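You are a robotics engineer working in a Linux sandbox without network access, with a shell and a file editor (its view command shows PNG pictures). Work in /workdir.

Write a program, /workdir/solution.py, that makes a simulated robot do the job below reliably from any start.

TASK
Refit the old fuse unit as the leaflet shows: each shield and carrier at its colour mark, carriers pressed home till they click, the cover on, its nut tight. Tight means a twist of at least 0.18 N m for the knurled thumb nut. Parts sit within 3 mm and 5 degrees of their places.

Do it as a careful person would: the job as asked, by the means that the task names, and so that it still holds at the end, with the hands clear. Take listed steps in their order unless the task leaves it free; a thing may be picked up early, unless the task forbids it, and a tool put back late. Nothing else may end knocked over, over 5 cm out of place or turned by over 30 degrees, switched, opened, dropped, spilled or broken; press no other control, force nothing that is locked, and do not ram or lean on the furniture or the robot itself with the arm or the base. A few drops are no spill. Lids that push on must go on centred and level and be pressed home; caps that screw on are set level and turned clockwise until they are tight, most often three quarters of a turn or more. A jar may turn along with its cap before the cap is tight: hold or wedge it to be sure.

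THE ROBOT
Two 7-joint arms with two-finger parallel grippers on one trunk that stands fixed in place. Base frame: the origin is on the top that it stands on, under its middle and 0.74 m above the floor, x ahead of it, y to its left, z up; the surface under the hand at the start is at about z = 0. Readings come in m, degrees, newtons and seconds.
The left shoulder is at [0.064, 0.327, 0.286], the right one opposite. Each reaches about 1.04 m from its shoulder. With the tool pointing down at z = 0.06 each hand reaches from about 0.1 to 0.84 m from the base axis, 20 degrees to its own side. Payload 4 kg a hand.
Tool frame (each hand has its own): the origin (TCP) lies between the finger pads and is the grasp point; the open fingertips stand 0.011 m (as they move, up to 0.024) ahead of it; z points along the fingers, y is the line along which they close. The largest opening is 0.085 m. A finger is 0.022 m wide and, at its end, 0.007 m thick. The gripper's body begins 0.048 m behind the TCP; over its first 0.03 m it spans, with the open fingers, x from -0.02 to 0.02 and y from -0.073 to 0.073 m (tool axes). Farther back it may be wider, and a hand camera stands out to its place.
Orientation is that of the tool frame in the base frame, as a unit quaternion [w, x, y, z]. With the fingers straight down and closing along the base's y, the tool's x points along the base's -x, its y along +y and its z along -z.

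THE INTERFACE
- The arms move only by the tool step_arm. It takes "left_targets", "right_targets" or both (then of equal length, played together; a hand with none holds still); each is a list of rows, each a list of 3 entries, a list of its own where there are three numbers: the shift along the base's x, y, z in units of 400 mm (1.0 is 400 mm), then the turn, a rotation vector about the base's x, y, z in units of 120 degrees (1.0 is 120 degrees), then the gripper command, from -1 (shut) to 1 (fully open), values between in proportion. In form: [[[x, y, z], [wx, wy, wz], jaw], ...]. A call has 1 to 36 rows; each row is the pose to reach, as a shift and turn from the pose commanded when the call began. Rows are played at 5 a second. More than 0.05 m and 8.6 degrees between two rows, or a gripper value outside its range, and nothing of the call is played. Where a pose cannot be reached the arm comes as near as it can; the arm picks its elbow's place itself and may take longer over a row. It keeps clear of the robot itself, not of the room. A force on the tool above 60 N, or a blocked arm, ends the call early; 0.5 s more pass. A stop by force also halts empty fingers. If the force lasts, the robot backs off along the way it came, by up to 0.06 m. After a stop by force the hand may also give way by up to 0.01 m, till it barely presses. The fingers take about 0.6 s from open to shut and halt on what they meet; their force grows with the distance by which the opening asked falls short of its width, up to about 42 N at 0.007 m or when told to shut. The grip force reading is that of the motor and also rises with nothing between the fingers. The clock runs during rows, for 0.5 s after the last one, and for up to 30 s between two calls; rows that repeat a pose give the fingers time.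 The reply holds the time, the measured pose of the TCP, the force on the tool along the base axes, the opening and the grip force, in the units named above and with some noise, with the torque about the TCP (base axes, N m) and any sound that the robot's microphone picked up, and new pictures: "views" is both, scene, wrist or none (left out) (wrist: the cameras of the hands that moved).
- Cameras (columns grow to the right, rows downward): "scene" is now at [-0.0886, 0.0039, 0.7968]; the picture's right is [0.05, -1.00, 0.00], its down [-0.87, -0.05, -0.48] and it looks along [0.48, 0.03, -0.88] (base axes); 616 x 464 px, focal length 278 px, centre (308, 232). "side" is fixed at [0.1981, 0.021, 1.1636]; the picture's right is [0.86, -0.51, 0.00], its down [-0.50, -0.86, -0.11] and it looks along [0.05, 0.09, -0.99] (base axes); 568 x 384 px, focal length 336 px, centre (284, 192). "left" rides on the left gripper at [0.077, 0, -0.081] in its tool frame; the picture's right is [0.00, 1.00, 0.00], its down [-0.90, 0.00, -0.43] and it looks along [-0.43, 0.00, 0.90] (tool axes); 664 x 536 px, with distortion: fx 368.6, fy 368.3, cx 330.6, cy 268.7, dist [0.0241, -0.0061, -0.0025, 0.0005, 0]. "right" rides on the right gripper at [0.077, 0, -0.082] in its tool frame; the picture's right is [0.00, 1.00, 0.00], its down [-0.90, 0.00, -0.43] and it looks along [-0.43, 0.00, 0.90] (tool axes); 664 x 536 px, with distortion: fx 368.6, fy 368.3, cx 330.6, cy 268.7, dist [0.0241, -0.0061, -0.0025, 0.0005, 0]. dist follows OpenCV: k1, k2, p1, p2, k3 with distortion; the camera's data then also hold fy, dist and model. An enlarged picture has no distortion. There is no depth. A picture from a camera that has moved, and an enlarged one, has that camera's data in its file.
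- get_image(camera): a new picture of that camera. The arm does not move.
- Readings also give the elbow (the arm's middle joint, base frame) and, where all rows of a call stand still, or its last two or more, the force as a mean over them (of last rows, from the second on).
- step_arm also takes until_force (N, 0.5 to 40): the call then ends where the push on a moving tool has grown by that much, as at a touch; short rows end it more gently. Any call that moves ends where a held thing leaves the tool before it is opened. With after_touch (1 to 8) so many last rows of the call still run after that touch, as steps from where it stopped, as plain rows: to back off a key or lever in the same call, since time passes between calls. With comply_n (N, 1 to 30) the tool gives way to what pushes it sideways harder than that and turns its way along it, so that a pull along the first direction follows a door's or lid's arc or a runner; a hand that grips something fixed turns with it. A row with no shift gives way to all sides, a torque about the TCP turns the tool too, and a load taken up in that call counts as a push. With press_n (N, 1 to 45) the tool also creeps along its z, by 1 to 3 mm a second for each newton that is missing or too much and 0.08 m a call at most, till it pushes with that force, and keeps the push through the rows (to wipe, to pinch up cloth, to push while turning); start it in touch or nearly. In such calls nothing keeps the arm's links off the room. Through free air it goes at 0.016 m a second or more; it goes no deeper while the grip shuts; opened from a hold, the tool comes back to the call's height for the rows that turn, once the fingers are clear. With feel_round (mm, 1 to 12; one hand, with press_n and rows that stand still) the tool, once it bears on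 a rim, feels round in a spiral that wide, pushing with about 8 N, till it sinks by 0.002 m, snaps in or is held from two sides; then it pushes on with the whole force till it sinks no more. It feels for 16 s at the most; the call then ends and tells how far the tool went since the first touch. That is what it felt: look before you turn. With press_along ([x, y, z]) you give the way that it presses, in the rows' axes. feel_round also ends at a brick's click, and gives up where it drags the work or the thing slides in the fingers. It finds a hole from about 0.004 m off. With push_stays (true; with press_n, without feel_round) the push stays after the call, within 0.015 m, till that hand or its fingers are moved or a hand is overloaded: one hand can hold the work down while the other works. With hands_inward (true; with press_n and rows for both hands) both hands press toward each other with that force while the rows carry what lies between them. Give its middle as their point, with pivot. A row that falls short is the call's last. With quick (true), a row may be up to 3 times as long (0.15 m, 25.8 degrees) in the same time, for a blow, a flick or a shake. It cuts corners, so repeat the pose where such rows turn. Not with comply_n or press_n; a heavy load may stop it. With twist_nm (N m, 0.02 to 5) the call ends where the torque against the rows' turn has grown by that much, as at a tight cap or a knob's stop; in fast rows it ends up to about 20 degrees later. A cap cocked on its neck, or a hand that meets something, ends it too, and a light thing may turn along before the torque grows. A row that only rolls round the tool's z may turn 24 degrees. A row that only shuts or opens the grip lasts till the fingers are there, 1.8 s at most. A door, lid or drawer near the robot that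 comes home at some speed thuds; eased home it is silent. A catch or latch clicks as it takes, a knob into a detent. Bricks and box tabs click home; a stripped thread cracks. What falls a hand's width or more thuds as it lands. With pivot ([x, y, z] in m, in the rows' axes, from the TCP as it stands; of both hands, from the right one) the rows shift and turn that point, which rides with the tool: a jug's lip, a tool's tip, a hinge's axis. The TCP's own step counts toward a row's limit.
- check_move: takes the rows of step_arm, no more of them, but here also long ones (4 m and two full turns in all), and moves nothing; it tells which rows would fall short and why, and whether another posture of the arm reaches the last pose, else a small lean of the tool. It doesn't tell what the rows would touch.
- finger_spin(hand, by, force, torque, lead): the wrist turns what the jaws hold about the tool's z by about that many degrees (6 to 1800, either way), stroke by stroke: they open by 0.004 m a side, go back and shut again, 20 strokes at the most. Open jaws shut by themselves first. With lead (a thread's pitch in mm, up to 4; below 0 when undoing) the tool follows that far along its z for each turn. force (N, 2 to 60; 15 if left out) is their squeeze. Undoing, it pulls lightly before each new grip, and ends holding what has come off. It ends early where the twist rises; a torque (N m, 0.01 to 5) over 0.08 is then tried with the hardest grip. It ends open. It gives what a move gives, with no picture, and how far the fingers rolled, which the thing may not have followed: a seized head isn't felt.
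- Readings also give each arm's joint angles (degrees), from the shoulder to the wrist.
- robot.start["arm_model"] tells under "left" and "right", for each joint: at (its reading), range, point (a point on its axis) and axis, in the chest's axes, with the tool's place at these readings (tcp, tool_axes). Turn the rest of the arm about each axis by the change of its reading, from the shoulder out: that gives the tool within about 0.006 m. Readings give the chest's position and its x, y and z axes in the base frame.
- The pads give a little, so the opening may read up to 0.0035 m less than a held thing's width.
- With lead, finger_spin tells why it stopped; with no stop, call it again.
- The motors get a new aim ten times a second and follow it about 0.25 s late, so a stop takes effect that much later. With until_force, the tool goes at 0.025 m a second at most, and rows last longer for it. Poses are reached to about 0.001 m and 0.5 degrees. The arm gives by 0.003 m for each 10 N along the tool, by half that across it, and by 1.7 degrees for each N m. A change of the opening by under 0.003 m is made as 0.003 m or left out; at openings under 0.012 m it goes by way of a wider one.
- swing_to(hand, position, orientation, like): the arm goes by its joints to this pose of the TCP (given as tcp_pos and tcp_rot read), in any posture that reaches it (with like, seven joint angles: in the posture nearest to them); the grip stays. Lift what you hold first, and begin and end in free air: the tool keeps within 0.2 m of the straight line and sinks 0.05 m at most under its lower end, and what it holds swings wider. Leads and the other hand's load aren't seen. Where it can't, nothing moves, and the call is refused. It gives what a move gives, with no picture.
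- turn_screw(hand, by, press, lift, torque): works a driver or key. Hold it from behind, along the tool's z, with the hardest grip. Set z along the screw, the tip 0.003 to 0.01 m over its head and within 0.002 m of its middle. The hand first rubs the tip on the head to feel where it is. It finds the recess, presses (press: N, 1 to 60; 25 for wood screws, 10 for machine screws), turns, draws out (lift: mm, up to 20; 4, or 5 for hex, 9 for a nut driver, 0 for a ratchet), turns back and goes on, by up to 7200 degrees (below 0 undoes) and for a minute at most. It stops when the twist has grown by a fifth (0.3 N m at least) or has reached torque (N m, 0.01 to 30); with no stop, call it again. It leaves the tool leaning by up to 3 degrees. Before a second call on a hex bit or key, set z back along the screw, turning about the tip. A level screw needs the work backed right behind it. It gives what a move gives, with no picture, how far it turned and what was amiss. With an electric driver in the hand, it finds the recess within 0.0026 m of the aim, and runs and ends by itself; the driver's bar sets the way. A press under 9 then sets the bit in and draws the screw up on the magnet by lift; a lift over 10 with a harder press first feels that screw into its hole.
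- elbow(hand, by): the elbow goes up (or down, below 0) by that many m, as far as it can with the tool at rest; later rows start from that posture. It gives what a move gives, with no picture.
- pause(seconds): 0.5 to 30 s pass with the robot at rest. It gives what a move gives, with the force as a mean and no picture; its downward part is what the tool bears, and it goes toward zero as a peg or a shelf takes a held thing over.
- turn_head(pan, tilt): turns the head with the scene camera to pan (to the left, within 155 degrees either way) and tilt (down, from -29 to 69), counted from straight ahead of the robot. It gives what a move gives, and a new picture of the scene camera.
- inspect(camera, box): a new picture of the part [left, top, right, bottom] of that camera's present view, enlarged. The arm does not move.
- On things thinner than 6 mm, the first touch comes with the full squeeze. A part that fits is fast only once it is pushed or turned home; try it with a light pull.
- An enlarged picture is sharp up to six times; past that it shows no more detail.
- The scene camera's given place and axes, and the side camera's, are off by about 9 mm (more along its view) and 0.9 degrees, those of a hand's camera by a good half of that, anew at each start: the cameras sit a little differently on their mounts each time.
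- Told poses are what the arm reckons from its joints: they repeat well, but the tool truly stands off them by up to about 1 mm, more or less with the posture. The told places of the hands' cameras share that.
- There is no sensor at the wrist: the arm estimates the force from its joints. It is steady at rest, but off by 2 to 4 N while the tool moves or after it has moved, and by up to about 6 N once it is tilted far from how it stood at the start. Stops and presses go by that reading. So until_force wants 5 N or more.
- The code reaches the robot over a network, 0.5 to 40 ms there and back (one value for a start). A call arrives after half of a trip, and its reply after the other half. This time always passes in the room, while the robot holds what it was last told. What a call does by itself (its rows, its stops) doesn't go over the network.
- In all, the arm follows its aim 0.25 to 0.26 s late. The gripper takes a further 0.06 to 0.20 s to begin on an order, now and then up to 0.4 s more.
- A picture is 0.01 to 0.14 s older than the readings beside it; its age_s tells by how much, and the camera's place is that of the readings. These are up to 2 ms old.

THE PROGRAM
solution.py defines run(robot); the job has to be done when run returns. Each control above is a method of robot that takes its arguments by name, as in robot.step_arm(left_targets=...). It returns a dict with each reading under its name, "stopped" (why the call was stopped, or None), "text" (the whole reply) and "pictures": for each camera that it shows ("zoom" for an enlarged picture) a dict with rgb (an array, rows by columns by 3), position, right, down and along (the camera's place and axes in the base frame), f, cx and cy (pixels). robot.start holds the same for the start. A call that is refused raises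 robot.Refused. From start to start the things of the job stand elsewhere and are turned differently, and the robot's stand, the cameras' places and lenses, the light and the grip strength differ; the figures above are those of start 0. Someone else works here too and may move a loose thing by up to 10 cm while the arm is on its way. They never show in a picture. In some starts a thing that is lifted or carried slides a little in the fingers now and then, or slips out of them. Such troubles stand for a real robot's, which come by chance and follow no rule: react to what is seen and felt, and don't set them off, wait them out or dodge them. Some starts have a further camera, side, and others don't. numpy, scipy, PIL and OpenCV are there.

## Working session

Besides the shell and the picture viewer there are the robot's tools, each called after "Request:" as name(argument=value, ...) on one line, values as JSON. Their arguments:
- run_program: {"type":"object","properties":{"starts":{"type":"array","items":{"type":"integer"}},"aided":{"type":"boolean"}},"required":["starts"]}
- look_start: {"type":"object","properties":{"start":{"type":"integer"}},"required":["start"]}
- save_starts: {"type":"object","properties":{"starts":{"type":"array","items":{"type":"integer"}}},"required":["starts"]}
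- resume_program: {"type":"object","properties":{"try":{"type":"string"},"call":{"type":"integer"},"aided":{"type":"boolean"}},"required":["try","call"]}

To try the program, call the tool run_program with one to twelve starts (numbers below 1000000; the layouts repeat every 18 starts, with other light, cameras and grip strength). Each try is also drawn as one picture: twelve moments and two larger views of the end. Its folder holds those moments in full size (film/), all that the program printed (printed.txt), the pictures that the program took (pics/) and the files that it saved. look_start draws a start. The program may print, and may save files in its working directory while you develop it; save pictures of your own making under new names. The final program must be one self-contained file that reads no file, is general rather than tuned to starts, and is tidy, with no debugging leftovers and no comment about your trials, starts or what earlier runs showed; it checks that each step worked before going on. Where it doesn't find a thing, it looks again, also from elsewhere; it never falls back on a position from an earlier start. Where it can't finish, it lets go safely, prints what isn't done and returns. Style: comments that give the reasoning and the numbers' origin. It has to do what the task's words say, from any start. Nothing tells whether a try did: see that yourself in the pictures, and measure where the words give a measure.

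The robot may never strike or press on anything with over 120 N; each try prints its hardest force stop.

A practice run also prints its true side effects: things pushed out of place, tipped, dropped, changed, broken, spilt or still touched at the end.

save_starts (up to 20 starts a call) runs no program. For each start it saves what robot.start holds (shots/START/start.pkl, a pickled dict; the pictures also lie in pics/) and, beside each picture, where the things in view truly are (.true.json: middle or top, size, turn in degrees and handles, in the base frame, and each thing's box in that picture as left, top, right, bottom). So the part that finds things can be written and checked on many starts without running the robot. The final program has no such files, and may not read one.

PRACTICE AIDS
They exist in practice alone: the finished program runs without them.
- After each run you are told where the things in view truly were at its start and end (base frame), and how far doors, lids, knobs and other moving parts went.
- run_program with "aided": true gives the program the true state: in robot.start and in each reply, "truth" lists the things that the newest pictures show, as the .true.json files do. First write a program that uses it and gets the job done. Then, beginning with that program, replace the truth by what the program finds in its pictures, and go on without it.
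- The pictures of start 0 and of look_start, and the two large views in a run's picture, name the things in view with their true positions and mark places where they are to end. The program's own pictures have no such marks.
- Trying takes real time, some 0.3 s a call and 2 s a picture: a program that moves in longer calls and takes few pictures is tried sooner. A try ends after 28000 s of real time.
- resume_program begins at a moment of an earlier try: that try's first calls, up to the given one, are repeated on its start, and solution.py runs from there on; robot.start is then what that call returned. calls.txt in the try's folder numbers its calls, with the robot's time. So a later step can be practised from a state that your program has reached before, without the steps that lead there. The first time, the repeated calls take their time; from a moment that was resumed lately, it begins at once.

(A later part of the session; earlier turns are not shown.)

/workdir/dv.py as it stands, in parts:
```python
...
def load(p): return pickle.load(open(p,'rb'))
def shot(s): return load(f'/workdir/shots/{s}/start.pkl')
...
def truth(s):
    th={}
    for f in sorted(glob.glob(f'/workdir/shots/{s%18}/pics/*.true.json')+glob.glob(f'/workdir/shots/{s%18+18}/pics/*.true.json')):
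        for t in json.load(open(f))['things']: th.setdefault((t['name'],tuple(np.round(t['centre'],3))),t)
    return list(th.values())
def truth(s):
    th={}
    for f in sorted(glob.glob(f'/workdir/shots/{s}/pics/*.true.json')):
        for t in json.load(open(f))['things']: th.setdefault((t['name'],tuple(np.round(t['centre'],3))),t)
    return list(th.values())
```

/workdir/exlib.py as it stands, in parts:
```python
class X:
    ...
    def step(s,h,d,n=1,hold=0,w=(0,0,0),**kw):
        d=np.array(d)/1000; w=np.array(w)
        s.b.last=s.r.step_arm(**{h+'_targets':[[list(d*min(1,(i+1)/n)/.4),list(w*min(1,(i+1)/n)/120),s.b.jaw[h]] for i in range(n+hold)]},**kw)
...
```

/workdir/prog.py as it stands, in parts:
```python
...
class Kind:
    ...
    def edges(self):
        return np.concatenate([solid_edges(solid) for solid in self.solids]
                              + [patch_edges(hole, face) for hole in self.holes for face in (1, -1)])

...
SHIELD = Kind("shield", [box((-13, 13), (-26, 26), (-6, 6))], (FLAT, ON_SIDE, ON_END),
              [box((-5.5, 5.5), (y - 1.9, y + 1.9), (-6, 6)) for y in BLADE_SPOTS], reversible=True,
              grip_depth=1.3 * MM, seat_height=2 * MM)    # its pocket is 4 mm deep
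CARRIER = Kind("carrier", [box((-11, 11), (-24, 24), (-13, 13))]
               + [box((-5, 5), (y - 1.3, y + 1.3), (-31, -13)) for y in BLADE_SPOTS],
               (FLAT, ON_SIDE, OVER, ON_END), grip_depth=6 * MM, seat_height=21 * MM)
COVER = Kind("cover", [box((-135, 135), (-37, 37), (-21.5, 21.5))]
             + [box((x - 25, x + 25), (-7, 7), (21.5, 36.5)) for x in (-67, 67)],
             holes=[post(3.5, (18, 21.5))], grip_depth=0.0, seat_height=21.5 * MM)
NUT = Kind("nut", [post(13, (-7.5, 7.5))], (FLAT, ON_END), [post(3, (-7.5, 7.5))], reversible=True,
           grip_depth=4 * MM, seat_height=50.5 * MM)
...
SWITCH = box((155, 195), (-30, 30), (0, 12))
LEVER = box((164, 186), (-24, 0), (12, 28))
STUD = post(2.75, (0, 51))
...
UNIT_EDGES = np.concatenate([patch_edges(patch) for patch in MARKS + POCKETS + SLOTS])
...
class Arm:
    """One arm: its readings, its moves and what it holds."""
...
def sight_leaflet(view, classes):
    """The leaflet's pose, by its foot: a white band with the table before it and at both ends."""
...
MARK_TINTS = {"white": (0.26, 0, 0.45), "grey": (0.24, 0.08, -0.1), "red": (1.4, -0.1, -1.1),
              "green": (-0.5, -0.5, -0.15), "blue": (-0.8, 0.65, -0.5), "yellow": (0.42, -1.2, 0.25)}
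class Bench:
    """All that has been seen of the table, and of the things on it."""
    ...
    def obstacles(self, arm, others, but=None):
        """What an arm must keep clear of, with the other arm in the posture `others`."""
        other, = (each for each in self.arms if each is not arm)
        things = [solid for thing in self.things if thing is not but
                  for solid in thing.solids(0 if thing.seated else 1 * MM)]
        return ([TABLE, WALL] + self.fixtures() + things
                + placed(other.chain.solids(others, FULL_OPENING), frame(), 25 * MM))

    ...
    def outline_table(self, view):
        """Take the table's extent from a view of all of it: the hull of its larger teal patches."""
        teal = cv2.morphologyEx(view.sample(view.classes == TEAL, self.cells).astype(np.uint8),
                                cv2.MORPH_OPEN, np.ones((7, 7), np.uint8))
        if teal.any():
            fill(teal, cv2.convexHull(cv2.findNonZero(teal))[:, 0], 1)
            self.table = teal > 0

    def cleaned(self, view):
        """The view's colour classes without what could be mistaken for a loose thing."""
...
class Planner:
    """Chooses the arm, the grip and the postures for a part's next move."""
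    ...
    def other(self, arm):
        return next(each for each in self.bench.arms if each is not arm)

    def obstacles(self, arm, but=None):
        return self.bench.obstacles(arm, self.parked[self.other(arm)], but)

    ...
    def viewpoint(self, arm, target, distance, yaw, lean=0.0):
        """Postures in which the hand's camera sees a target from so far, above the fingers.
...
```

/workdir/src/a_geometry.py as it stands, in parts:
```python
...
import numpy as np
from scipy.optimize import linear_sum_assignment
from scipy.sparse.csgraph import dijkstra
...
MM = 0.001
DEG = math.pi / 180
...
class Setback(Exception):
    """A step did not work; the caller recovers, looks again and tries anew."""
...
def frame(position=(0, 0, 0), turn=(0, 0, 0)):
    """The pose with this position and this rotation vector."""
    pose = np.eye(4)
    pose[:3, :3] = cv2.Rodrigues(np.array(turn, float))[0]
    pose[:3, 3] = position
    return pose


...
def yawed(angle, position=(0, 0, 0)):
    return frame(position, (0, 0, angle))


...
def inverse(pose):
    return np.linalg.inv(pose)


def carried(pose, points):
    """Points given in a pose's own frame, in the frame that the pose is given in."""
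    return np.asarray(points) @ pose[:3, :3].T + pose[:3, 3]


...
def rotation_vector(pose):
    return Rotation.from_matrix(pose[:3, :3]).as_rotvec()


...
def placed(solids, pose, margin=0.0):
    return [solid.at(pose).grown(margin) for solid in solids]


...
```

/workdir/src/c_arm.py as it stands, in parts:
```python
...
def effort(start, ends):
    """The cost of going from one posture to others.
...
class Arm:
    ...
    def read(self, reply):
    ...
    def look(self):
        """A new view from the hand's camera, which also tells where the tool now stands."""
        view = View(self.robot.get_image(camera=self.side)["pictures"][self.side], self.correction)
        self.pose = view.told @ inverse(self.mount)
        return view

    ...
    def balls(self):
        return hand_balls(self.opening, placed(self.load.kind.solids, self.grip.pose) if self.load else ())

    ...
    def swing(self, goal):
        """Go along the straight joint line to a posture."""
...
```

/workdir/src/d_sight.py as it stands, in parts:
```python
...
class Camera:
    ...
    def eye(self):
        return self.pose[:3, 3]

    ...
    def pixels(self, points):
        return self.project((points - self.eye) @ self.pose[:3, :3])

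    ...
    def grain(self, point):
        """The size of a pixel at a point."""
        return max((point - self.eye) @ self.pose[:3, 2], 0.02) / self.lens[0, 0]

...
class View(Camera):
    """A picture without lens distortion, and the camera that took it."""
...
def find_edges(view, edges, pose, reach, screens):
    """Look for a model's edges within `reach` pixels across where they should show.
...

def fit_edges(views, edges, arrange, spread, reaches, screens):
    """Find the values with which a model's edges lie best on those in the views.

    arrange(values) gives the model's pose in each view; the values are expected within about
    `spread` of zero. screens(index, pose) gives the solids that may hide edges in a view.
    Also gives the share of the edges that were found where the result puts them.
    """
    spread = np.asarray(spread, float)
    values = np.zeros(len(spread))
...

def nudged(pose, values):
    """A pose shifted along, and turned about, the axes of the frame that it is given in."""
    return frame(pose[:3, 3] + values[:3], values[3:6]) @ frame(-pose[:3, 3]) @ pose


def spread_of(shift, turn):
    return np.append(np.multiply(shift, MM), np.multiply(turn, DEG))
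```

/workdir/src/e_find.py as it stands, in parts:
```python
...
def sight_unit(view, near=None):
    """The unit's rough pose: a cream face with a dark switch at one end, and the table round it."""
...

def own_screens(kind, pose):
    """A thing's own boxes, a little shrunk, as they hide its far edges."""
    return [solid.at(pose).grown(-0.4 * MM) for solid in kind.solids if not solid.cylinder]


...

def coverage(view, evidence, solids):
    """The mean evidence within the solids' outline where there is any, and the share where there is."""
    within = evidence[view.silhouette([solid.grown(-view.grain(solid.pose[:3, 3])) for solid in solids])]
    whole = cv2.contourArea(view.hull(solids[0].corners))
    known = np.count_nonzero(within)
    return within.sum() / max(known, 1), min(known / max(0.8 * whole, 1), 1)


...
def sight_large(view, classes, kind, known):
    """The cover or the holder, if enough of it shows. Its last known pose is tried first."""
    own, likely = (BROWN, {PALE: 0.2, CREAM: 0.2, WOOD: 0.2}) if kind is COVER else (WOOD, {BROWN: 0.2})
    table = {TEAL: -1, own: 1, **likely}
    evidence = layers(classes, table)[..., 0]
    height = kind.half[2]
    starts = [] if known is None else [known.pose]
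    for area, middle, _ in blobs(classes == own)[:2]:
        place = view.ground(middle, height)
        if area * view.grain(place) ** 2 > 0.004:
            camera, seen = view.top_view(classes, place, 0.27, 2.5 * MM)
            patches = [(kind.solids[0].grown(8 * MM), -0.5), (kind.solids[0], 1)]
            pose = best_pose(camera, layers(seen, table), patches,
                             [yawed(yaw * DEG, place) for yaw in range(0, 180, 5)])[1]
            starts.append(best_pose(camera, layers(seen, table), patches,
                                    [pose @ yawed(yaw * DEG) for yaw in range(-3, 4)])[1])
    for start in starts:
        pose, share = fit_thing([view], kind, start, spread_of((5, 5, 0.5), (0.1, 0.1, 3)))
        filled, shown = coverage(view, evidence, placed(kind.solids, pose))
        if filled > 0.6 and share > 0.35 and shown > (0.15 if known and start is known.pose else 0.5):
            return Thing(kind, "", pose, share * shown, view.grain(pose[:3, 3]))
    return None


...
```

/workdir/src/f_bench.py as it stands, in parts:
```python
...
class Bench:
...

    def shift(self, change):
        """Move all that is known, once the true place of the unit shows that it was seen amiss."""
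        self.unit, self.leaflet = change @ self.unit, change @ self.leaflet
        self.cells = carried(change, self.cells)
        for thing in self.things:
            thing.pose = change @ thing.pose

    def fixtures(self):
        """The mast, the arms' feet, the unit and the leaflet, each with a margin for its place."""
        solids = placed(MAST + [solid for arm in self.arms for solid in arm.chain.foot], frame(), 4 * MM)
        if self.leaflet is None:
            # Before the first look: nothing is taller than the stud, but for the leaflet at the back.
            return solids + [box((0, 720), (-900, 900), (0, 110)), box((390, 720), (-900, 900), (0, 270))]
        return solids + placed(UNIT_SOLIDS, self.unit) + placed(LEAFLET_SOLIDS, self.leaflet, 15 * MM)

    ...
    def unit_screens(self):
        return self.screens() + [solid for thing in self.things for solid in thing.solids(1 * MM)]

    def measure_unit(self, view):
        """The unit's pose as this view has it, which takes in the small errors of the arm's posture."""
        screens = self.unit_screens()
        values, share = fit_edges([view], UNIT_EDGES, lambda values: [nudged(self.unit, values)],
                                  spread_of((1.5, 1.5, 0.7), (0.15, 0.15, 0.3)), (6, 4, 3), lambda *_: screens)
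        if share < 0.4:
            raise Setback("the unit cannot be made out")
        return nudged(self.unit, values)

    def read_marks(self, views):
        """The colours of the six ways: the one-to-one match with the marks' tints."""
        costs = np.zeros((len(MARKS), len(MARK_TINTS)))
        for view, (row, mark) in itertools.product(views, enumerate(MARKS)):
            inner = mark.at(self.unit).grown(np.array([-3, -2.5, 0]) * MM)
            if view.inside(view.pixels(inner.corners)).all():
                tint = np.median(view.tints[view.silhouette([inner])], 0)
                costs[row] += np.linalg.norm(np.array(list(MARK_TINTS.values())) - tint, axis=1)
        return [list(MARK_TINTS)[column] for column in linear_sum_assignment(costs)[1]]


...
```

```bash
cd /workdir && cut -c1-260 runs/006_start0/printed.txt | head -40; echo ....; cut -c1-420 runs/007_start0/printed.txt | tail -22; echo ....; cut -c1-200 runs/008_start0/printed.txt | head -40
```

```text
down [288.5 313.8  26.3] [0.9, -1.1, 1.5] w 0.0665 0.0 t 18.7 [] []
grip [288.4 313.8  26.4] [0.6, -2.3, 1.9] w 0.052 41.7 t 20.2 [] []
lift [287.5 313.6 157.1] [1.2, -1.6, -0.7] w 0.052 41.4 t 21.7 [] []
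hover [295.4 -33.   71. ] [0.7, -1.7, 0.8] w 0.052 41.7 t 29.6 [] []
0 0 from [ 0.  -0.1 -0.3] to [-0.4  0.  -7.3] [1.3, -1.7, 1.1] [0.06, 0.19, -0.02]
0 -0.6 from [-0.3  0.4 -0.1] to [-0.5  0.1 -6.8] [1.6, -0.5, 0.6] [-0.08, 0.08, 0.1]
0 0.6 from [0.7 0.3 0.1] to [-0.2  0.4 -7.1] [-0.8, -1.4, 2.2] [0.04, -0.01, 0.04]
0 -1.2 from [-1.6  0.1  0.1] to [-1.1  0.1 -7.3] [0.7, -1.6, 1.1] [0.02, 0.06, 0.0]
0 1.2 from [ 0.8  0.5 -0.2] to [ 0.2  0.1 -4. ] [-1.4, -0.7, 6.7] [-0.06, 0.14, 0.02]
0 -1.8 from [-1.9 -0.1 -0.1] to [-1.3 -0.4 -7.4] [3.3, -1.9, 1.3] [0.27, 0.07, -0.09]
0 1.8 from [ 2.   0.3 -0.6] to [ 2.1  0.3 -3.4] [-1.0, -0.3, 7.3] [-0.05, 0.01, 0.18]
0 -2.5 from [-2.4 -0.3  0.3] to [-2.4 -0.5 -3.6] [0.7, -0.8, 6.8] [0.13, 0.32, 0.07]
0 2.5 from [ 2.4  0.1 -0.3] to [ 2.5 -0.1 -3.6] [-0.2, -0.3, 6.5] [0.05, -0.03, 0.02]
1 0 from [-0.1 -0.3 -0.2] to [-0.2  0.2 -7. ] [0.0, -0.8, 0.6] [0.01, -0.02, 0.04]
1 -0.6 from [-0.4 -0.4 -0.2] to [-0.3 -0.4 -7.3] [-0.1, -0.5, 0.7] [-0.07, 0.07, 0.16]
1 0.6 from [-0.2  0.4 -0.1] to [-0.1  0.6 -6.8] [0.6, -1.8, 0.5] [0.15, 0.16, 0.1]
1 -1.2 from [ 0.2 -1.1 -0. ] to [ 0.1 -0.7 -4.4] [0.1, 3.6, 10.7] [-0.18, 0.32, -0.08]
1 1.2 from [ 0.1  0.8 -0. ] to [-0.3  0.8 -4.6] [1.0, -1.4, 5.4] [0.15, 0.23, 0.02]
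1 -1.8 from [ 0.2 -1.7  0.2] to [ 0.3 -2.3 -3.2] [0.9, -1.5, 7.1] [0.11, 0.36, -0.01]
1 1.8 from [-0.4  1.5  0.4] to [-0.3  0.9 -7.2] [0.2, -3.7, 0.6] [-0.02, 0.09, 0.18]
1 -2.5 from [-0.1 -2.6 -0. ] to [ 0.8 -3.  -3.5] [1.6, 0.7, 9.2] [-0.12, 0.52, -0.11]
1 2.5 from [ 0.2  2.2 -0. ] to [ 0.5  2.3 -3.5] [-0.7, -0.5, 7.1] [0.04, 0.08, 0.03]
feel [295.7 -33.5  64.5] [1.0, -1.9, -0.1] w 0.052 41.8 t 110.4 ['the left tool went since the first touch: [-0.0014, -0.0013, -0.0033]', 'stopped in row 6 (left hand): it sank and bears again, or is held from two sides; the commanded pose is now the measured 
down [ 417.7 -213.3   50. ] [2.1, -1.0, 1.2] w 0.0625 0.0 t 128.3 [] []
grip [ 417.6 -213.3   50. ] [1.8, -1.1, 1.1] w 0.048 41.6 t 129.6 [] []
lift [ 418.1 -213.2   70.1] [1.1, 0.0, -1.2] w 0.048 41.9 t 130.9 [] []
hover [295.7 -33.2  97. ] [-0.5, 0.1, -0.4] w 0.048 41.8 t 136.6 [] []
0 0 from [ 0.  -0.4 -0.2] to [-0.2  0.2 -6. ] [-0.6, 0.0, 3.5] [0.04, -0.11, -0.06]
0 -0.6 from [-0.2  0.3 -0.1] to [-0.4  0.6 -6.3] [2.0, -0.8, 3.3] [0.07, 0.07, -0.08]
0 0.6 from [ 0.3 -0.1 -0.2] to [-0.3  0.2 -6.6] [-1.9, 0.7, 4.8] [-0.18, 0.12, -0.03]
0 -1.2 from [-1.3  0.   0. ] to [-0.4  0.5 -6.3] [3.1, 0.6, 4.1] [-0.24, 0.03, -0.18]
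0 1.2 from [1.  0.4 0.2] to [ 1.   0.7 -1.1] [-2.6, -1.2, 17.4] [-0.16, -0.12, -0.14]
0 -1.8 from [-1.8 -0.2 -0.5] to [-0.6  0.  -6.5] [3.4, 0.8, 4.6] [-0.17, 0.01, -0.1]
0 1.8 from [1.8 0.  0.5] to [ 2.2  0.5 -1.2] [-0.4, -1.4, 14.2] [-0.19, 0.13, -0.1]
0 -2.5 from [-2.7 -0.3  0. ] to [-2.5  0.3 -1.1] [-1.3, -2.8, 16.8] [-0.2, 0.29, -0.23]
0 2.5 from [ 2.6  0.2 -0.3] to [ 3.1  0.7 -1. ] [-4.1, -1.2, 17.0] [-0.19, -0.26, -0.13]
1 0 from [ 0.  -0.2 -0.4] to [-0.3  0.1 -6.3] [-0.7, -0.7, 4.1] [-0.07, -0.01, -0.15]
1 -0.6 from [-0.4 -0.1  0. ] to [-0.4 -0.3 -6.1] [-0.3, -1.8, 4.0] [0.18, -0.14, -0.03]
1 0.6 from [-0.3  0.6 -0.3] to [-0.1  0.9 -6.5] [-0.8, -1.0, 4.4] [0.14, 0.1, -0.02]
1 -1.2 from [-0.3 -0.5  0. ] to [-0.6 -1.  -6.3] [-0.1, -0.4, 3.3] [0.22, -0.03, 0.06]
....
hover [295.2  75.4 124.4] [0.6, -0.4, 0.9] w 0.0255 42.1 t 114.9 [] []
0 0 from [-0.2 -0.1 -0.1] to [-0.4 -0.9 -7.5] [0.3, 0.0, 1.2] [0.01, -0.05, -0.06] (["stopped in row 5 (right hand): the force on the tool changed by as much as was asked; the commanded pose now lies on the row's line, as far along as the tool got"], ['stopped in row 5 (right hand)'])
0 -1 from [-0.8 -0.2 -0.4] to [-0.3 -0.1 -7.5] [2.1, -0.9, 1.0] [0.18, 0.16, 0.09] (["stopped in row 5 (right hand): the force on the tool changed by as much as was asked; the commanded pose now lies on the row's line, as far along as the tool got"], ['stopped in row 5 (right hand)'])
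0 1 from [ 1.7 -0.2 -0.8] to [-0.4 -0.3 -7.8] [0.1, -0.7, -1.2] [0.14, 0.06, -0.04] (["stopped in row 4 (right hand): the force on the tool changed by as much as was asked; the commanded pose now lies on the row's line, as far along as the tool got"], ['stopped in row 4 (right hand)'])
0 -2 from [-2.3 -0.1  0.1] to [-0.4 -0.5 -7.8] [0.6, 0.6, -4.6] [0.02, 0.24, 0.0] (["stopped in row 4 (right hand): the force on the tool changed by as much as was asked; the commanded pose now lies on the row's line, as far along as the tool got"], ['stopped in row 4 (right hand)'])
0 2 from [ 1.2 -0.3 -0.8] to [-0.9 -0.5 -6.8] [3.1, 0.9, -0.5] [0.04, -0.01, -0.02] (["stopped in row 4 (right hand): the force on the tool changed by as much as was asked; the commanded pose now lies on the row's line, as far along as the tool got"], ['stopped in row 4 (right hand)'])
0 -3 from [-3.3  0.2  0.5] to [-3.4 -0.5 -6.1] [1.6, 0.0, 1.2] [-0.1, 0.09, -0.21] (["stopped in row 4 (right hand): the force on the tool changed by as much as was asked; the commanded pose now lies on the row's line, as far along as the tool got"], ['stopped in row 4 (right hand)'])
0 3 from [2.9 0.  0.1] to [ 3.1 -0.2 -6.2] [0.9, -0.1, 2.1] [-0.17, 0.17, -0.02] (["stopped in row 4 (right hand): the force on the tool changed by as much as was asked; the commanded pose now lies on the row's line, as far along as the tool got"], ['stopped in row 4 (right hand)'])
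1 0 from [ 0.2 -0.2  0.6] to [-0.3 -0.4 -5.7] [1.5, 1.4, -0.8] [-0.19, 0.03, -0.09] (["stopped in row 4 (right hand): the force on the tool changed by as much as was asked; the commanded pose now lies on the row's line, as far along as the tool got"], ['stopped in row 4 (right hand)'])
1 -1 from [ 0.5 -1.6  0. ] to [-0.4 -1.  -8.2] [0.2, 0.9, 0.4] [-0.12, -0.04, -0.04] (["stopped in row 5 (right hand): the force on the tool changed by as much as was asked; the commanded pose now lies on the row's line, as far along as the tool got"], ['stopped in row 5 (right hand)'])
1 1 from [-1.5 -0.2 -1.3] to [-0.4 -0.2 -5.6] [1.2, 0.4, -1.0] [-0.04, 0.14, -0.09] (["stopped in row 3 (right hand): the force on the tool changed by as much as was asked; the commanded pose now lies on the row's line, as far along as the tool got"], ['stopped in row 3 (right hand)'])
1 -2 from [ 0.4 -2.1 -0.1] to [-0.3 -1.3 -8.4] [1.0, 0.4, 1.1] [0.02, 0.12, -0.11] (["stopped in row 5 (right hand): the force on the tool changed by as much as was asked; the commanded pose now lies on the row's line, as far along as the tool got"], ['stopped in row 5 (right hand)'])
1 2 from [ 0.1  1.3 -0.8] to [ 0.2  1.3 -6.6] [1.2, -0.4, 1.4] [-0.05, 0.04, -0.06] (["stopped in row 4 (right hand): the force on the tool changed by as much as was asked; the commanded pose now lies on the row's line, as far along as the tool got"], ['stopped in row 4 (right hand)'])
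1 -3 from [-0.2 -3.  -0.6] to [-0.4 -2.3 -8.6] [0.9, 0.2, 0.7] [0.03, 0.13, -0.04] (["stopped in row 5 (right hand): the force on the tool changed by as much as was asked; the commanded pose now lies on the row's line, as far along as the tool got"], ['stopped in row 5 (right hand)'])
1 3 from [ 0.3  3.6 -0.3] to [-0.2  3.  -6.5] [0.4, -0.5, 1.3] [0.18, 0.07, -0.15] (["stopped in row 5 (right hand): the force on the tool changed by as much as was asked; the commanded pose now lies on the row's line, as far along as the tool got"], ['stopped in row 5 (right hand)'])
set [295.1  72.9 115.7] [0.8, -0.4, -3.8] w 0.024 41.7 t 169.0 ["stopped in row 4 (right hand): the force on the tool changed by as much as was asked; the commanded pose now lies on the row's line, as far along as the tool got"] ['stopped in row 4 (right hand)']
spin [295.1  74.6 115.8] [1.2, 0.0, 0.4] w 0.036 0.0 t 232.1 ['fingers rolled: 960.0', 'strokes: 6'] ['fingers rolled', 'strokes']
[0.03, 0.06, 0.05]
spin [295.6  74.9 114.3] [0.8, -0.3, -0.2] w 0.036 0.0 t 303.8 ['fingers rolled: 900.0', 'strokes: 6'] ['fingers rolled', 'strokes']
[0.11, -0.07, -0.08]
spin [295.2  74.9 113. ] [1.4, 0.7, -0.3] w 0.036 0.1 t 365.7 ['fingers rolled: 553.0', 'strokes: 6', 'stopped: the twist at the wrist rose to the torque asked for'] ['fingers rolled', 'strokes']
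[-0.28, 0.15, 0.01]
....
free 12.3 [-0.09, 0.08, 0.04] -43.4
free 10.4 [0.04, 0.26, -0.06] -45.0
free 8.5 [-0.08, 0.05, -0.14] -46.6
grip 8.8 [0.06, -0.08, 0.16]
0 7.0 [0.16, -0.19, 0.42] []
1 5.2 [-0.07, -0.02, 0.35] []
2 3.1 [0.2, -0.21, 0.34] []
3 1.1 [-0.07, -0.03, 0.32] []
4 -1.0 [-0.2, -0.01, 0.25] []
5 -3.1 [-0.11, -0.08, 0.25] []
6 -5.2 [0.29, -0.24, 0.28] []
7 -6.9 [-0.28, -0.19, 0.31] []
8 -9.2 [0.17, -0.07, 0.34] []
9 -11.2 [0.04, 0.16, 0.03] []
10 -13.4 [-0.12, -0.04, 0.19] []
11 -15.2 [-0.21, 0.15, 0.11] []
12 -17.6 [-0.35, 0.13, -0.11] []
13 -19.5 [-0.11, -0.01, -0.03] []
14 -21.7 [-0.09, -0.01, -0.22] []
15 -26.6 [-0.2, -0.02, -0.13] []
16 -31.4 [0.07, -0.12, 0.19] []
17 -35.6 [-0.16, 0.15, 0.49] []
18 -40.7 [0.03, 0.17, 0.41] []
19 -46.2 [-0.34, 0.06, 0.32] []
20 -51.1 [0.04, -0.31, 0.09] []
21 -56.2 [0.22, -0.29, 0.13] []
22 -61.4 [-0.1, -0.06, 0.1] []
23 -66.7 [-0.04, -0.04, -0.02] []
24 -71.9 [0.11, -0.17, -0.24] []
25 -76.8 [-0.06, 0.03, -0.05] []
26 -80.8 [0.27, 0.17, 0.54] []
27 -86.0 [0.16, 0.03, 0.49] []
28 -90.9 [0.09, -0.04, 0.22] []
29 -96.2 [0.2, 0.22, 0.06] []
```

```bash
cd /workdir && python3 - <<'EOF'
import re
s=open('src/d_sight.py').read()
a=s.index('def fit_edges'); b=s.index('def nudged')
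s=s[:a]+'''def fit_edges(view, edges, pose, spread, screens, axes=np.eye(4)):
    """The pose, near this one, in which a model's edges lie best on those in a view.

    `spread` tells how far it may be off, along and about the given axes; screens(pose) gives
    the solids that may hide edges. Also gives the share of the edges that fit in the end.
    """
    local = inverse(axes) @ pose
    values = np.zeros(6)
    wide = int(np.clip(1.5 * spread[:3].max() / view.grain(pose[:3, 3]), 4, 10))
    for reach in (wide, wide, 3, 3):
        points, across, found, plain = find_edges(view, edges, pose, reach, screens(pose))

        def misses(trial):
            return (view.pixels(carried(axes @ nudged(local, trial), points)) * across).sum(1) - found

        miss = misses(values)
        slopes = np.column_stack([(misses(values + step) - miss) / 0.01 for step in np.diag(spread * 0.01)])
        change = np.zeros(6)
        for tolerance in (reach / 2, reach / 3, reach / 4):
            # Points on one edge err together, so each counts as if good to 1 pixel only.
            weights = plain / (1 + ((miss + slopes @ change) / tolerance) ** 2)
            change = -np.linalg.solve(slopes.T * weights @ slopes + np.eye(6),
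                                      slopes.T * weights @ miss + values / spread)
        values = values + change * spread
        pose = axes @ nudged(local, values)
    hits = np.minimum(2 * plain, 1) * (np.abs(misses(values)) < 1.2)
    return pose, hits.sum() / max(len(hits), 20)


'''+s[b:]
open('src/d_sight.py','w').write(s)

s=open('src/e_find.py').read()
a=s.index('def own_screens'); b=s.index('def coverage')
s=s[:a]+'''def locate_unit(view, near):
    """The unit's exact pose in the view of a camera that may be off by a centimetre and a degree."""
    pose = sight_unit(view, near)
    if pose is None:
        raise Setback("the unit is not in view")
    for spread in (spread_of((3, 3, 8), (0.3, 0.3, 1)), spread_of((3, 3, 8), (0.9, 0.9, 1))):
        pose, share = fit_edges(view, UNIT_EDGES, pose, spread, lambda at: placed([STUD, SWITCH, LEVER], at, MM))
    if share < 0.4:
        raise Setback("the unit cannot be made out")
    return pose


def calibrate(sightings, unit):
    """A hand camera's correction and the unit's true pose, from where several views show the unit.

    The camera is off by about 5 mm and half a degree. The unit lies level at a known height.
    Each view adds errors of its own, mostly from the arm's posture.
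    """
    spread = np.append(spread_of((5, 5, 5), (0.6, 0.6, 0.6)), spread_of((30, 30, 0.3), (0.03, 0.03, 3)))
    noise = spread_of((0.4, 0.4, 0.4), (0.2, 0.1, 0.1))

    def unknowns(shares):
        values = shares * spread
        return frame(values[:3], values[3:6]), nudged(unit, values[6:])

    def misses(shares):
        correction, pose = unknowns(shares)
        steps = [inverse(pose) @ view.told @ correction @ inverse(view.pose) @ seen for view, seen in sightings]
        return np.concatenate([shares] + [np.append(step[:3, 3], rotation_vector(step)) / noise for step in steps])

    return unknowns(least_squares(misses, np.zeros(12)).x)


def fit_thing(view, kind, pose, spread, screens=(), axes=np.eye(4)):
    """Refine a thing's pose by its edges. Its own boxes, a little shrunk, hide its far edges."""
    boxes = [solid for solid in kind.solids if not solid.cylinder]
    return fit_edges(view, kind.edges, pose, spread, lambda at: [*placed(boxes, at, -0.4 * MM), *screens], axes)


'''+s[b:]
s=s.replace('fit_thing([view],','fit_thing(view,')
open('src/e_find.py','w').write(s)

s=open('src/a_geometry.py').read()
s=s.replace('from scipy.optimize import linear_sum_assignment','from scipy.optimize import least_squares, linear_sum_assignment')
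open('src/a_geometry.py','w').write(s)

s=open('src/f_bench.py').read()
a=s.index('    def shift(self, change)'); b=s.index('    def fixtures')
s=s[:a]+s[b:]
a=s.index('    def measure_unit'); b=s.index('    def read_marks')
s=s[:a]+'''    def measure_unit(self, view):
        """The unit's pose as this view has it, which takes in the small errors of the arm's posture."""
        screens = self.unit_screens()
        pose, share = fit_edges(view, UNIT_EDGES, self.unit, spread_of((1.5, 1.5, 0.7), (0.15, 0.15, 0.3)),
                                lambda _: screens)
        if share < 0.4:
            raise Setback("the unit cannot be made out")
        return pose

'''+s[b:]
open('src/f_bench.py','w').write(s)
EOF
cat > t5.py <<'EOF'
from dv import *
U=yawed(-90*DEG,(.2955,.0755,.042)); S=[]
for i in range(14):
    r=load(f'runs/003_start0/u{i}.pkl'); k=list(r['pictures'])[0]; v=View(r['pictures'][k])
    try: t0=time.time(); P=locate_unit(v,nudged(U,spread_of((10,-12,0),(0,0,1.5))))
    except Setback as e: print(i,k,e); continue
    d=inverse(U)@P; print(i,k,v.eye,d[:3,3]*1e3,rotation_vector(d)/DEG,round(time.time()-t0,2)); S.append((k,v,P))
for h in ('left','right'):
    s=[(v,P) for k,v,P in S if k==h]
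    for sub in [s,s[:3],s[1:4],s[2:5],s[4:7]]:
        if len(sub)<3: continue
        C,P=calibrate(sub,nudged(U,spread_of((10,-12,0),(0,0,1.5)))); print(h,len(sub),C[:3,3]*1e3,rotation_vector(C)/DEG,P[:3,3]*1e3,rotation_vector(P)/DEG)
r=load('runs/002_start0/unit.pkl'); v=View(r['pictures']['zoom']); print(v.lens,v.told)
P=locate_unit(v,U); d=inverse(U)@P; print(d[:3,3]*1e3,rotation_vector(d)/DEG)
EOF
python3 t5.py
```

```text
0 right [0.29 0.13 0.33] [-0.    1.12  2.5 ] [-0.55  0.05  0.17] 0.14
1 right [0.29 0.18 0.24] [-0.21  1.24  3.18] [-0.3   0.36  0.21] 0.13
2 right [0.29 0.08 0.24] [0.56 0.87 2.9 ] [-0.78  0.13  0.18] 0.12
3 right [0.29 0.02 0.22] [-0.01  1.27  3.23] [-1.06 -0.04  0.17] 0.13
4 right [0.33 0.08 0.26] [1.3  1.42 2.81] [-0.9   0.01  0.21] 0.14
5 right [0.34 0.05 0.24] [1.94 0.17 2.58] [-0.62 -0.16  0.25] 0.14
6 right [ 0.34 -0.05  0.24] [2.4  0.4  2.63] [-0.39 -0.46  0.2 ] 0.13
7 right [0.34 0.13 0.24] [1.33 0.29 3.55] [-0.71  0.02  0.21] 0.13
8 right [0.29 0.02 0.28] [ 1.25 -1.78  2.98] [-0.47 -0.45  0.2 ] 0.13
9 right [ 0.29 -0.08  0.24] [ 1.29 -1.97  2.64] [-0.3  -0.39  0.19] 0.13
10 right [0.34 0.05 0.33] [2.19 0.36 2.63] [-0.57 -0.27  0.23] 0.13
11 right [0.29 0.13 0.33] [0.08 1.41 2.66] [-0.33  0.14  0.15] 0.13
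12 right [0.22 0.05 0.3 ] [-1.01 -1.02  2.77] [-0.03 -0.05  0.2 ] 0.13
13 right [0.22 0.12 0.23] [-1.09 -0.27  2.75] [0.06 0.23 0.25] 0.13
right 14 [-1.24 -1.16  2.7 ] [-0.11 -0.07  0.03] [295.27  74.91  42.01] [ -0.14   0.06 -89.86]
right 3 [ 0.25 -1.2   2.8 ] [-0.16  0.35  0.32] [298.47  74.61  42.01] [ -0.     0.01 -89.96]
right 3 [ 0.21 -1.27  2.95] [-0.13  0.59  0.35] [299.09  74.84  42.01] [  0.     0.   -89.88]
right 3 [-2.97  0.24  3.43] [0.08 0.55 0.14] [295.34  73.81  42.01] [ -0.02   0.02 -89.7 ]
right 3 [-1.64  0.23  2.98] [ 0.29 -0.07 -0.14] [295.15  75.33  42.01] [ -0.02   0.02 -89.68]
[[1221.2    0.   352. ]
 [   0.  1221.2  174.8]
 [   0.     0.     1. ]] [[ 0.05 -0.87  0.48 -0.09]
 [-1.   -0.05  0.03  0.  ]
 [-0.   -0.48 -0.88  0.8 ]
 [ 0.    0.    0.    1.  ]]
[-7.09 14.38 -6.6 ] [ 0.7   0.28 -0.79]
```

```bash
cd /workdir && cat > src/h_scout.py <<'EOF'


# ---------------------------------------------------------------------------- looking round

HEAD_TILT = 62       # degrees; this shows the table from the mast's foot to the leaflet
ZOOM = 3             # gives the head camera about a pixel to the millimetre
COLOURS = tuple(MARK_TINTS)
PARTS = [*itertools.product((SHIELD, CARRIER), COLOURS), (COVER, ""), (NUT, "")]


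class Scout:
    """Moves the arms through free air, and looks round with the head and both hands."""

    def __init__(self, robot):
        self.robot = robot
        self.arms = [Arm(robot, side) for side in ("left", "right")]
        self.bench = Bench(self.arms)
        self.planner = Planner(self.bench)
        self.head_correction = None

    def go(self, arm, goal):
        """Take an arm to a posture by a clear way."""
        if np.abs(arm.posture - goal).max() < 3 * DEG:
            return
        solids = self.bench.obstacles(arm, self.planner.other(arm).posture, but=arm.load) + [CLUTTER]
        route = arm.route(arm.posture, goal, arm.balls(), solids)
        if route is None:
            raise Setback(f"no clear way for the {arm.side} arm")
        for posture in route:
            arm.swing(posture)

    def park(self, arms):
        for arm in arms:
            self.go(arm, self.planner.parked[arm])

    def travel(self, arm, goal):
        self.park([self.planner.other(arm)])
        self.go(arm, goal)

    def head_view(self, pixels=None):
        """The head camera's whole picture, or the part of it that holds these pixels, enlarged."""
        if pixels is None:
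            return View(self.robot.get_image(camera="scene")["pictures"]["scene"], self.head_correction)
        window = np.rint([*pixels.min(0), *pixels.max(0)]).astype(int).tolist()
        return View(self.robot.inspect(camera="scene", box=window)["pictures"]["zoom"], self.head_correction)

    def outline(self):
        """Find the unit, the table and the leaflet in the head camera's whole picture."""
        bench = self.bench
        for pan in (0, 15, -15):
            self.robot.turn_head(pan=pan, tilt=HEAD_TILT)
            view = self.head_view()
            bench.unit = sight_unit(view)
            if bench.unit is not None:
                bench.outline_table(view)
                bench.leaflet = sight_leaflet(view, bench.cleaned(view))
                if bench.leaflet is not None:
                    return view
        raise Setback("the unit or its leaflet is not in view")

    def calibrate_hand(self, arm):
        """Look at the unit from three sides, and work out where the hand's camera truly sits."""
        bench, sightings = self.bench, []
        # Views from opposite sides tell an offset of the camera from one of the unit, and
        # views from different heights tell it from a lean of the camera.
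        stations = [(yaw * DEG, distance) for yaw, distance in ((90, 0.19), (0, 0.29), (-90, 0.19), (180, 0.29))]
        options = [self.planner.viewpoint(arm, bench.unit[:3, 3], distance, yaw, [CLUTTER])
                   for yaw, distance in stations]
        options = [postures for postures in options if len(postures)]
        while options and len(sightings) < 3:
            postures = options.pop(np.argmin([effort(arm.posture, each).min() for each in options]))
            try:
                self.travel(arm, postures[np.argmin(effort(arm.posture, postures))])
                view = arm.look()
                sightings.append((view, locate_unit(view, bench.unit)))
            except Setback as reason:
                print(f"Looking from elsewhere: {reason}")
        if len(sightings) < 2:
            raise Setback(f"the {arm.side} camera cannot be calibrated")
        arm.correction, bench.unit = calibrate(sightings, bench.unit)
        return sightings

    def prepare(self):
        """Calibrate all three cameras on the unit, read its marks and find the parts."""
        bench = self.bench
        self.park(self.arms)
        whole = self.head_view() if bench.leaflet else None
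EOF
python3 - <<'EOF'
from dv import *
import sys
sys.path.insert(0,'/workdir')
EOF
cd /workdir; python3 - <<'EOF'
import os; os.chdir('/workdir'); os.remove('src/h_scout.py')
from dv import *
import collections
for s in range(18):
    T=truth(s+18) if s==7 else truth(s)
    st=shot(s)
    P=np.array([t['centre'] for t in T if 'leaf' not in t['name']]); L=[t for t in T if 'leaf' in t['name']][0]
    print(s,len(T),'x',P[:,0].min(),P[:,0].max(),'y',P[:,1].min(),P[:,1].max(),'leaf',L['centre'][:2],L['yaw'],'tcp',st['left_tcp_pos'],st['right_tcp_pos'])
EOF
```

```text
0 16 x 0.1 0.507 y -0.419 0.497 leaf [0.564, 0.055] -98.0 tcp [0.439, 0.3206, 0.3825] [0.4445, -0.1188, 0.3048]
1 16 x 0.045 0.539 y -0.3 0.628 leaf [0.564, 0.015] -94.0 tcp [0.3985, 0.4842, 0.3151] [0.3747, -0.0319, 0.3155]
2 16 x 0.056 0.461 y -0.655 0.296 leaf [0.579, -0.274] -105.0 tcp [0.4597, 0.006, 0.3868] [0.4724, -0.586, 0.2865]
3 16 x 0.079 0.485 y -0.443 0.418 leaf [0.594, -0.103] -91.0 tcp [0.3915, 0.2414, 0.2972] [0.4508, -0.0869, 0.3083]
4 16 x 0.088 0.555 y -0.263 0.593 leaf [0.589, 0.128] -82.0 tcp [0.4156, 0.6152, 0.3206] [0.3765, 0.007, 0.2933]
5 16 x 0.079 0.475 y -0.761 0.106 leaf [0.625, -0.223] -91.0 tcp [0.4546, -0.0746, 0.3716] [0.3721, -0.5047, 0.3642]
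6 15 x 0.011 0.433 y -0.59 0.381 leaf [0.598, 0.002] -91.0 tcp [0.3664, 0.0826, 0.3384] [0.4647, -0.2818, 0.2795]
7 16 x 0.118 0.551 y -0.682 0.336 leaf [0.538, -0.323] -90.0 tcp [0.5436, -0.0102, 0.2975] [0.4046, -0.3632, 0.3173]
8 15 x 0.075 0.46 y -0.334 0.589 leaf [0.63, 0.121] -92.0 tcp [0.3716, 0.5053, 0.3657] [0.3748, 0.0337, 0.353]
9 16 x 0.072 0.526 y -0.234 0.654 leaf [0.616, 0.146] -81.0 tcp [0.3935, 0.5845, 0.3668] [0.3727, 0.0544, 0.2905]
10 16 x 0.087 0.496 y -0.54 0.313 leaf [0.603, -0.199] -85.0 tcp [0.4592, 0.0261, 0.3864] [0.4593, -0.4293, 0.3809]
11 16 x 0.078 0.491 y -0.643 0.175 leaf [0.61, -0.204] -94.0 tcp [0.4542, -0.0698, 0.3856] [0.1684, -0.662, 0.3105]
12 16 x 0.092 0.523 y -0.582 0.216 leaf [0.577, -0.229] -82.0 tcp [0.5436, 0.0173, 0.3206] [0.3466, -0.3019, 0.3788]
13 16 x 0.068 0.425 y -0.62 0.363 leaf [0.501, -0.27] -94.0 tcp [0.4593, 0.0212, 0.3866] [0.3983, -0.3698, 0.3422]
14 16 x 0.054 0.507 y -0.322 0.576 leaf [0.599, 0.06] -79.0 tcp [0.4279, 0.4582, 0.3129] [0.4533, 0.0834, 0.3369]
15 16 x 0.124 0.496 y -0.759 0.154 leaf [0.535, -0.338] -78.0 tcp [0.4552, -0.0648, 0.3866] [0.3391, -0.5276, 0.3856]
16 16 x 0.047 0.488 y -0.513 0.441 leaf [0.565, -0.112] -90.0 tcp [0.433, 0.1556, 0.3358] [0.3545, -0.1239, 0.3712]
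17 16 x 0.124 0.545 y -0.473 0.509 leaf [0.575, -0.078] -90.0 tcp [0.3863, 0.2497, 0.3371] [0.4309, -0.1603, 0.3649]
```

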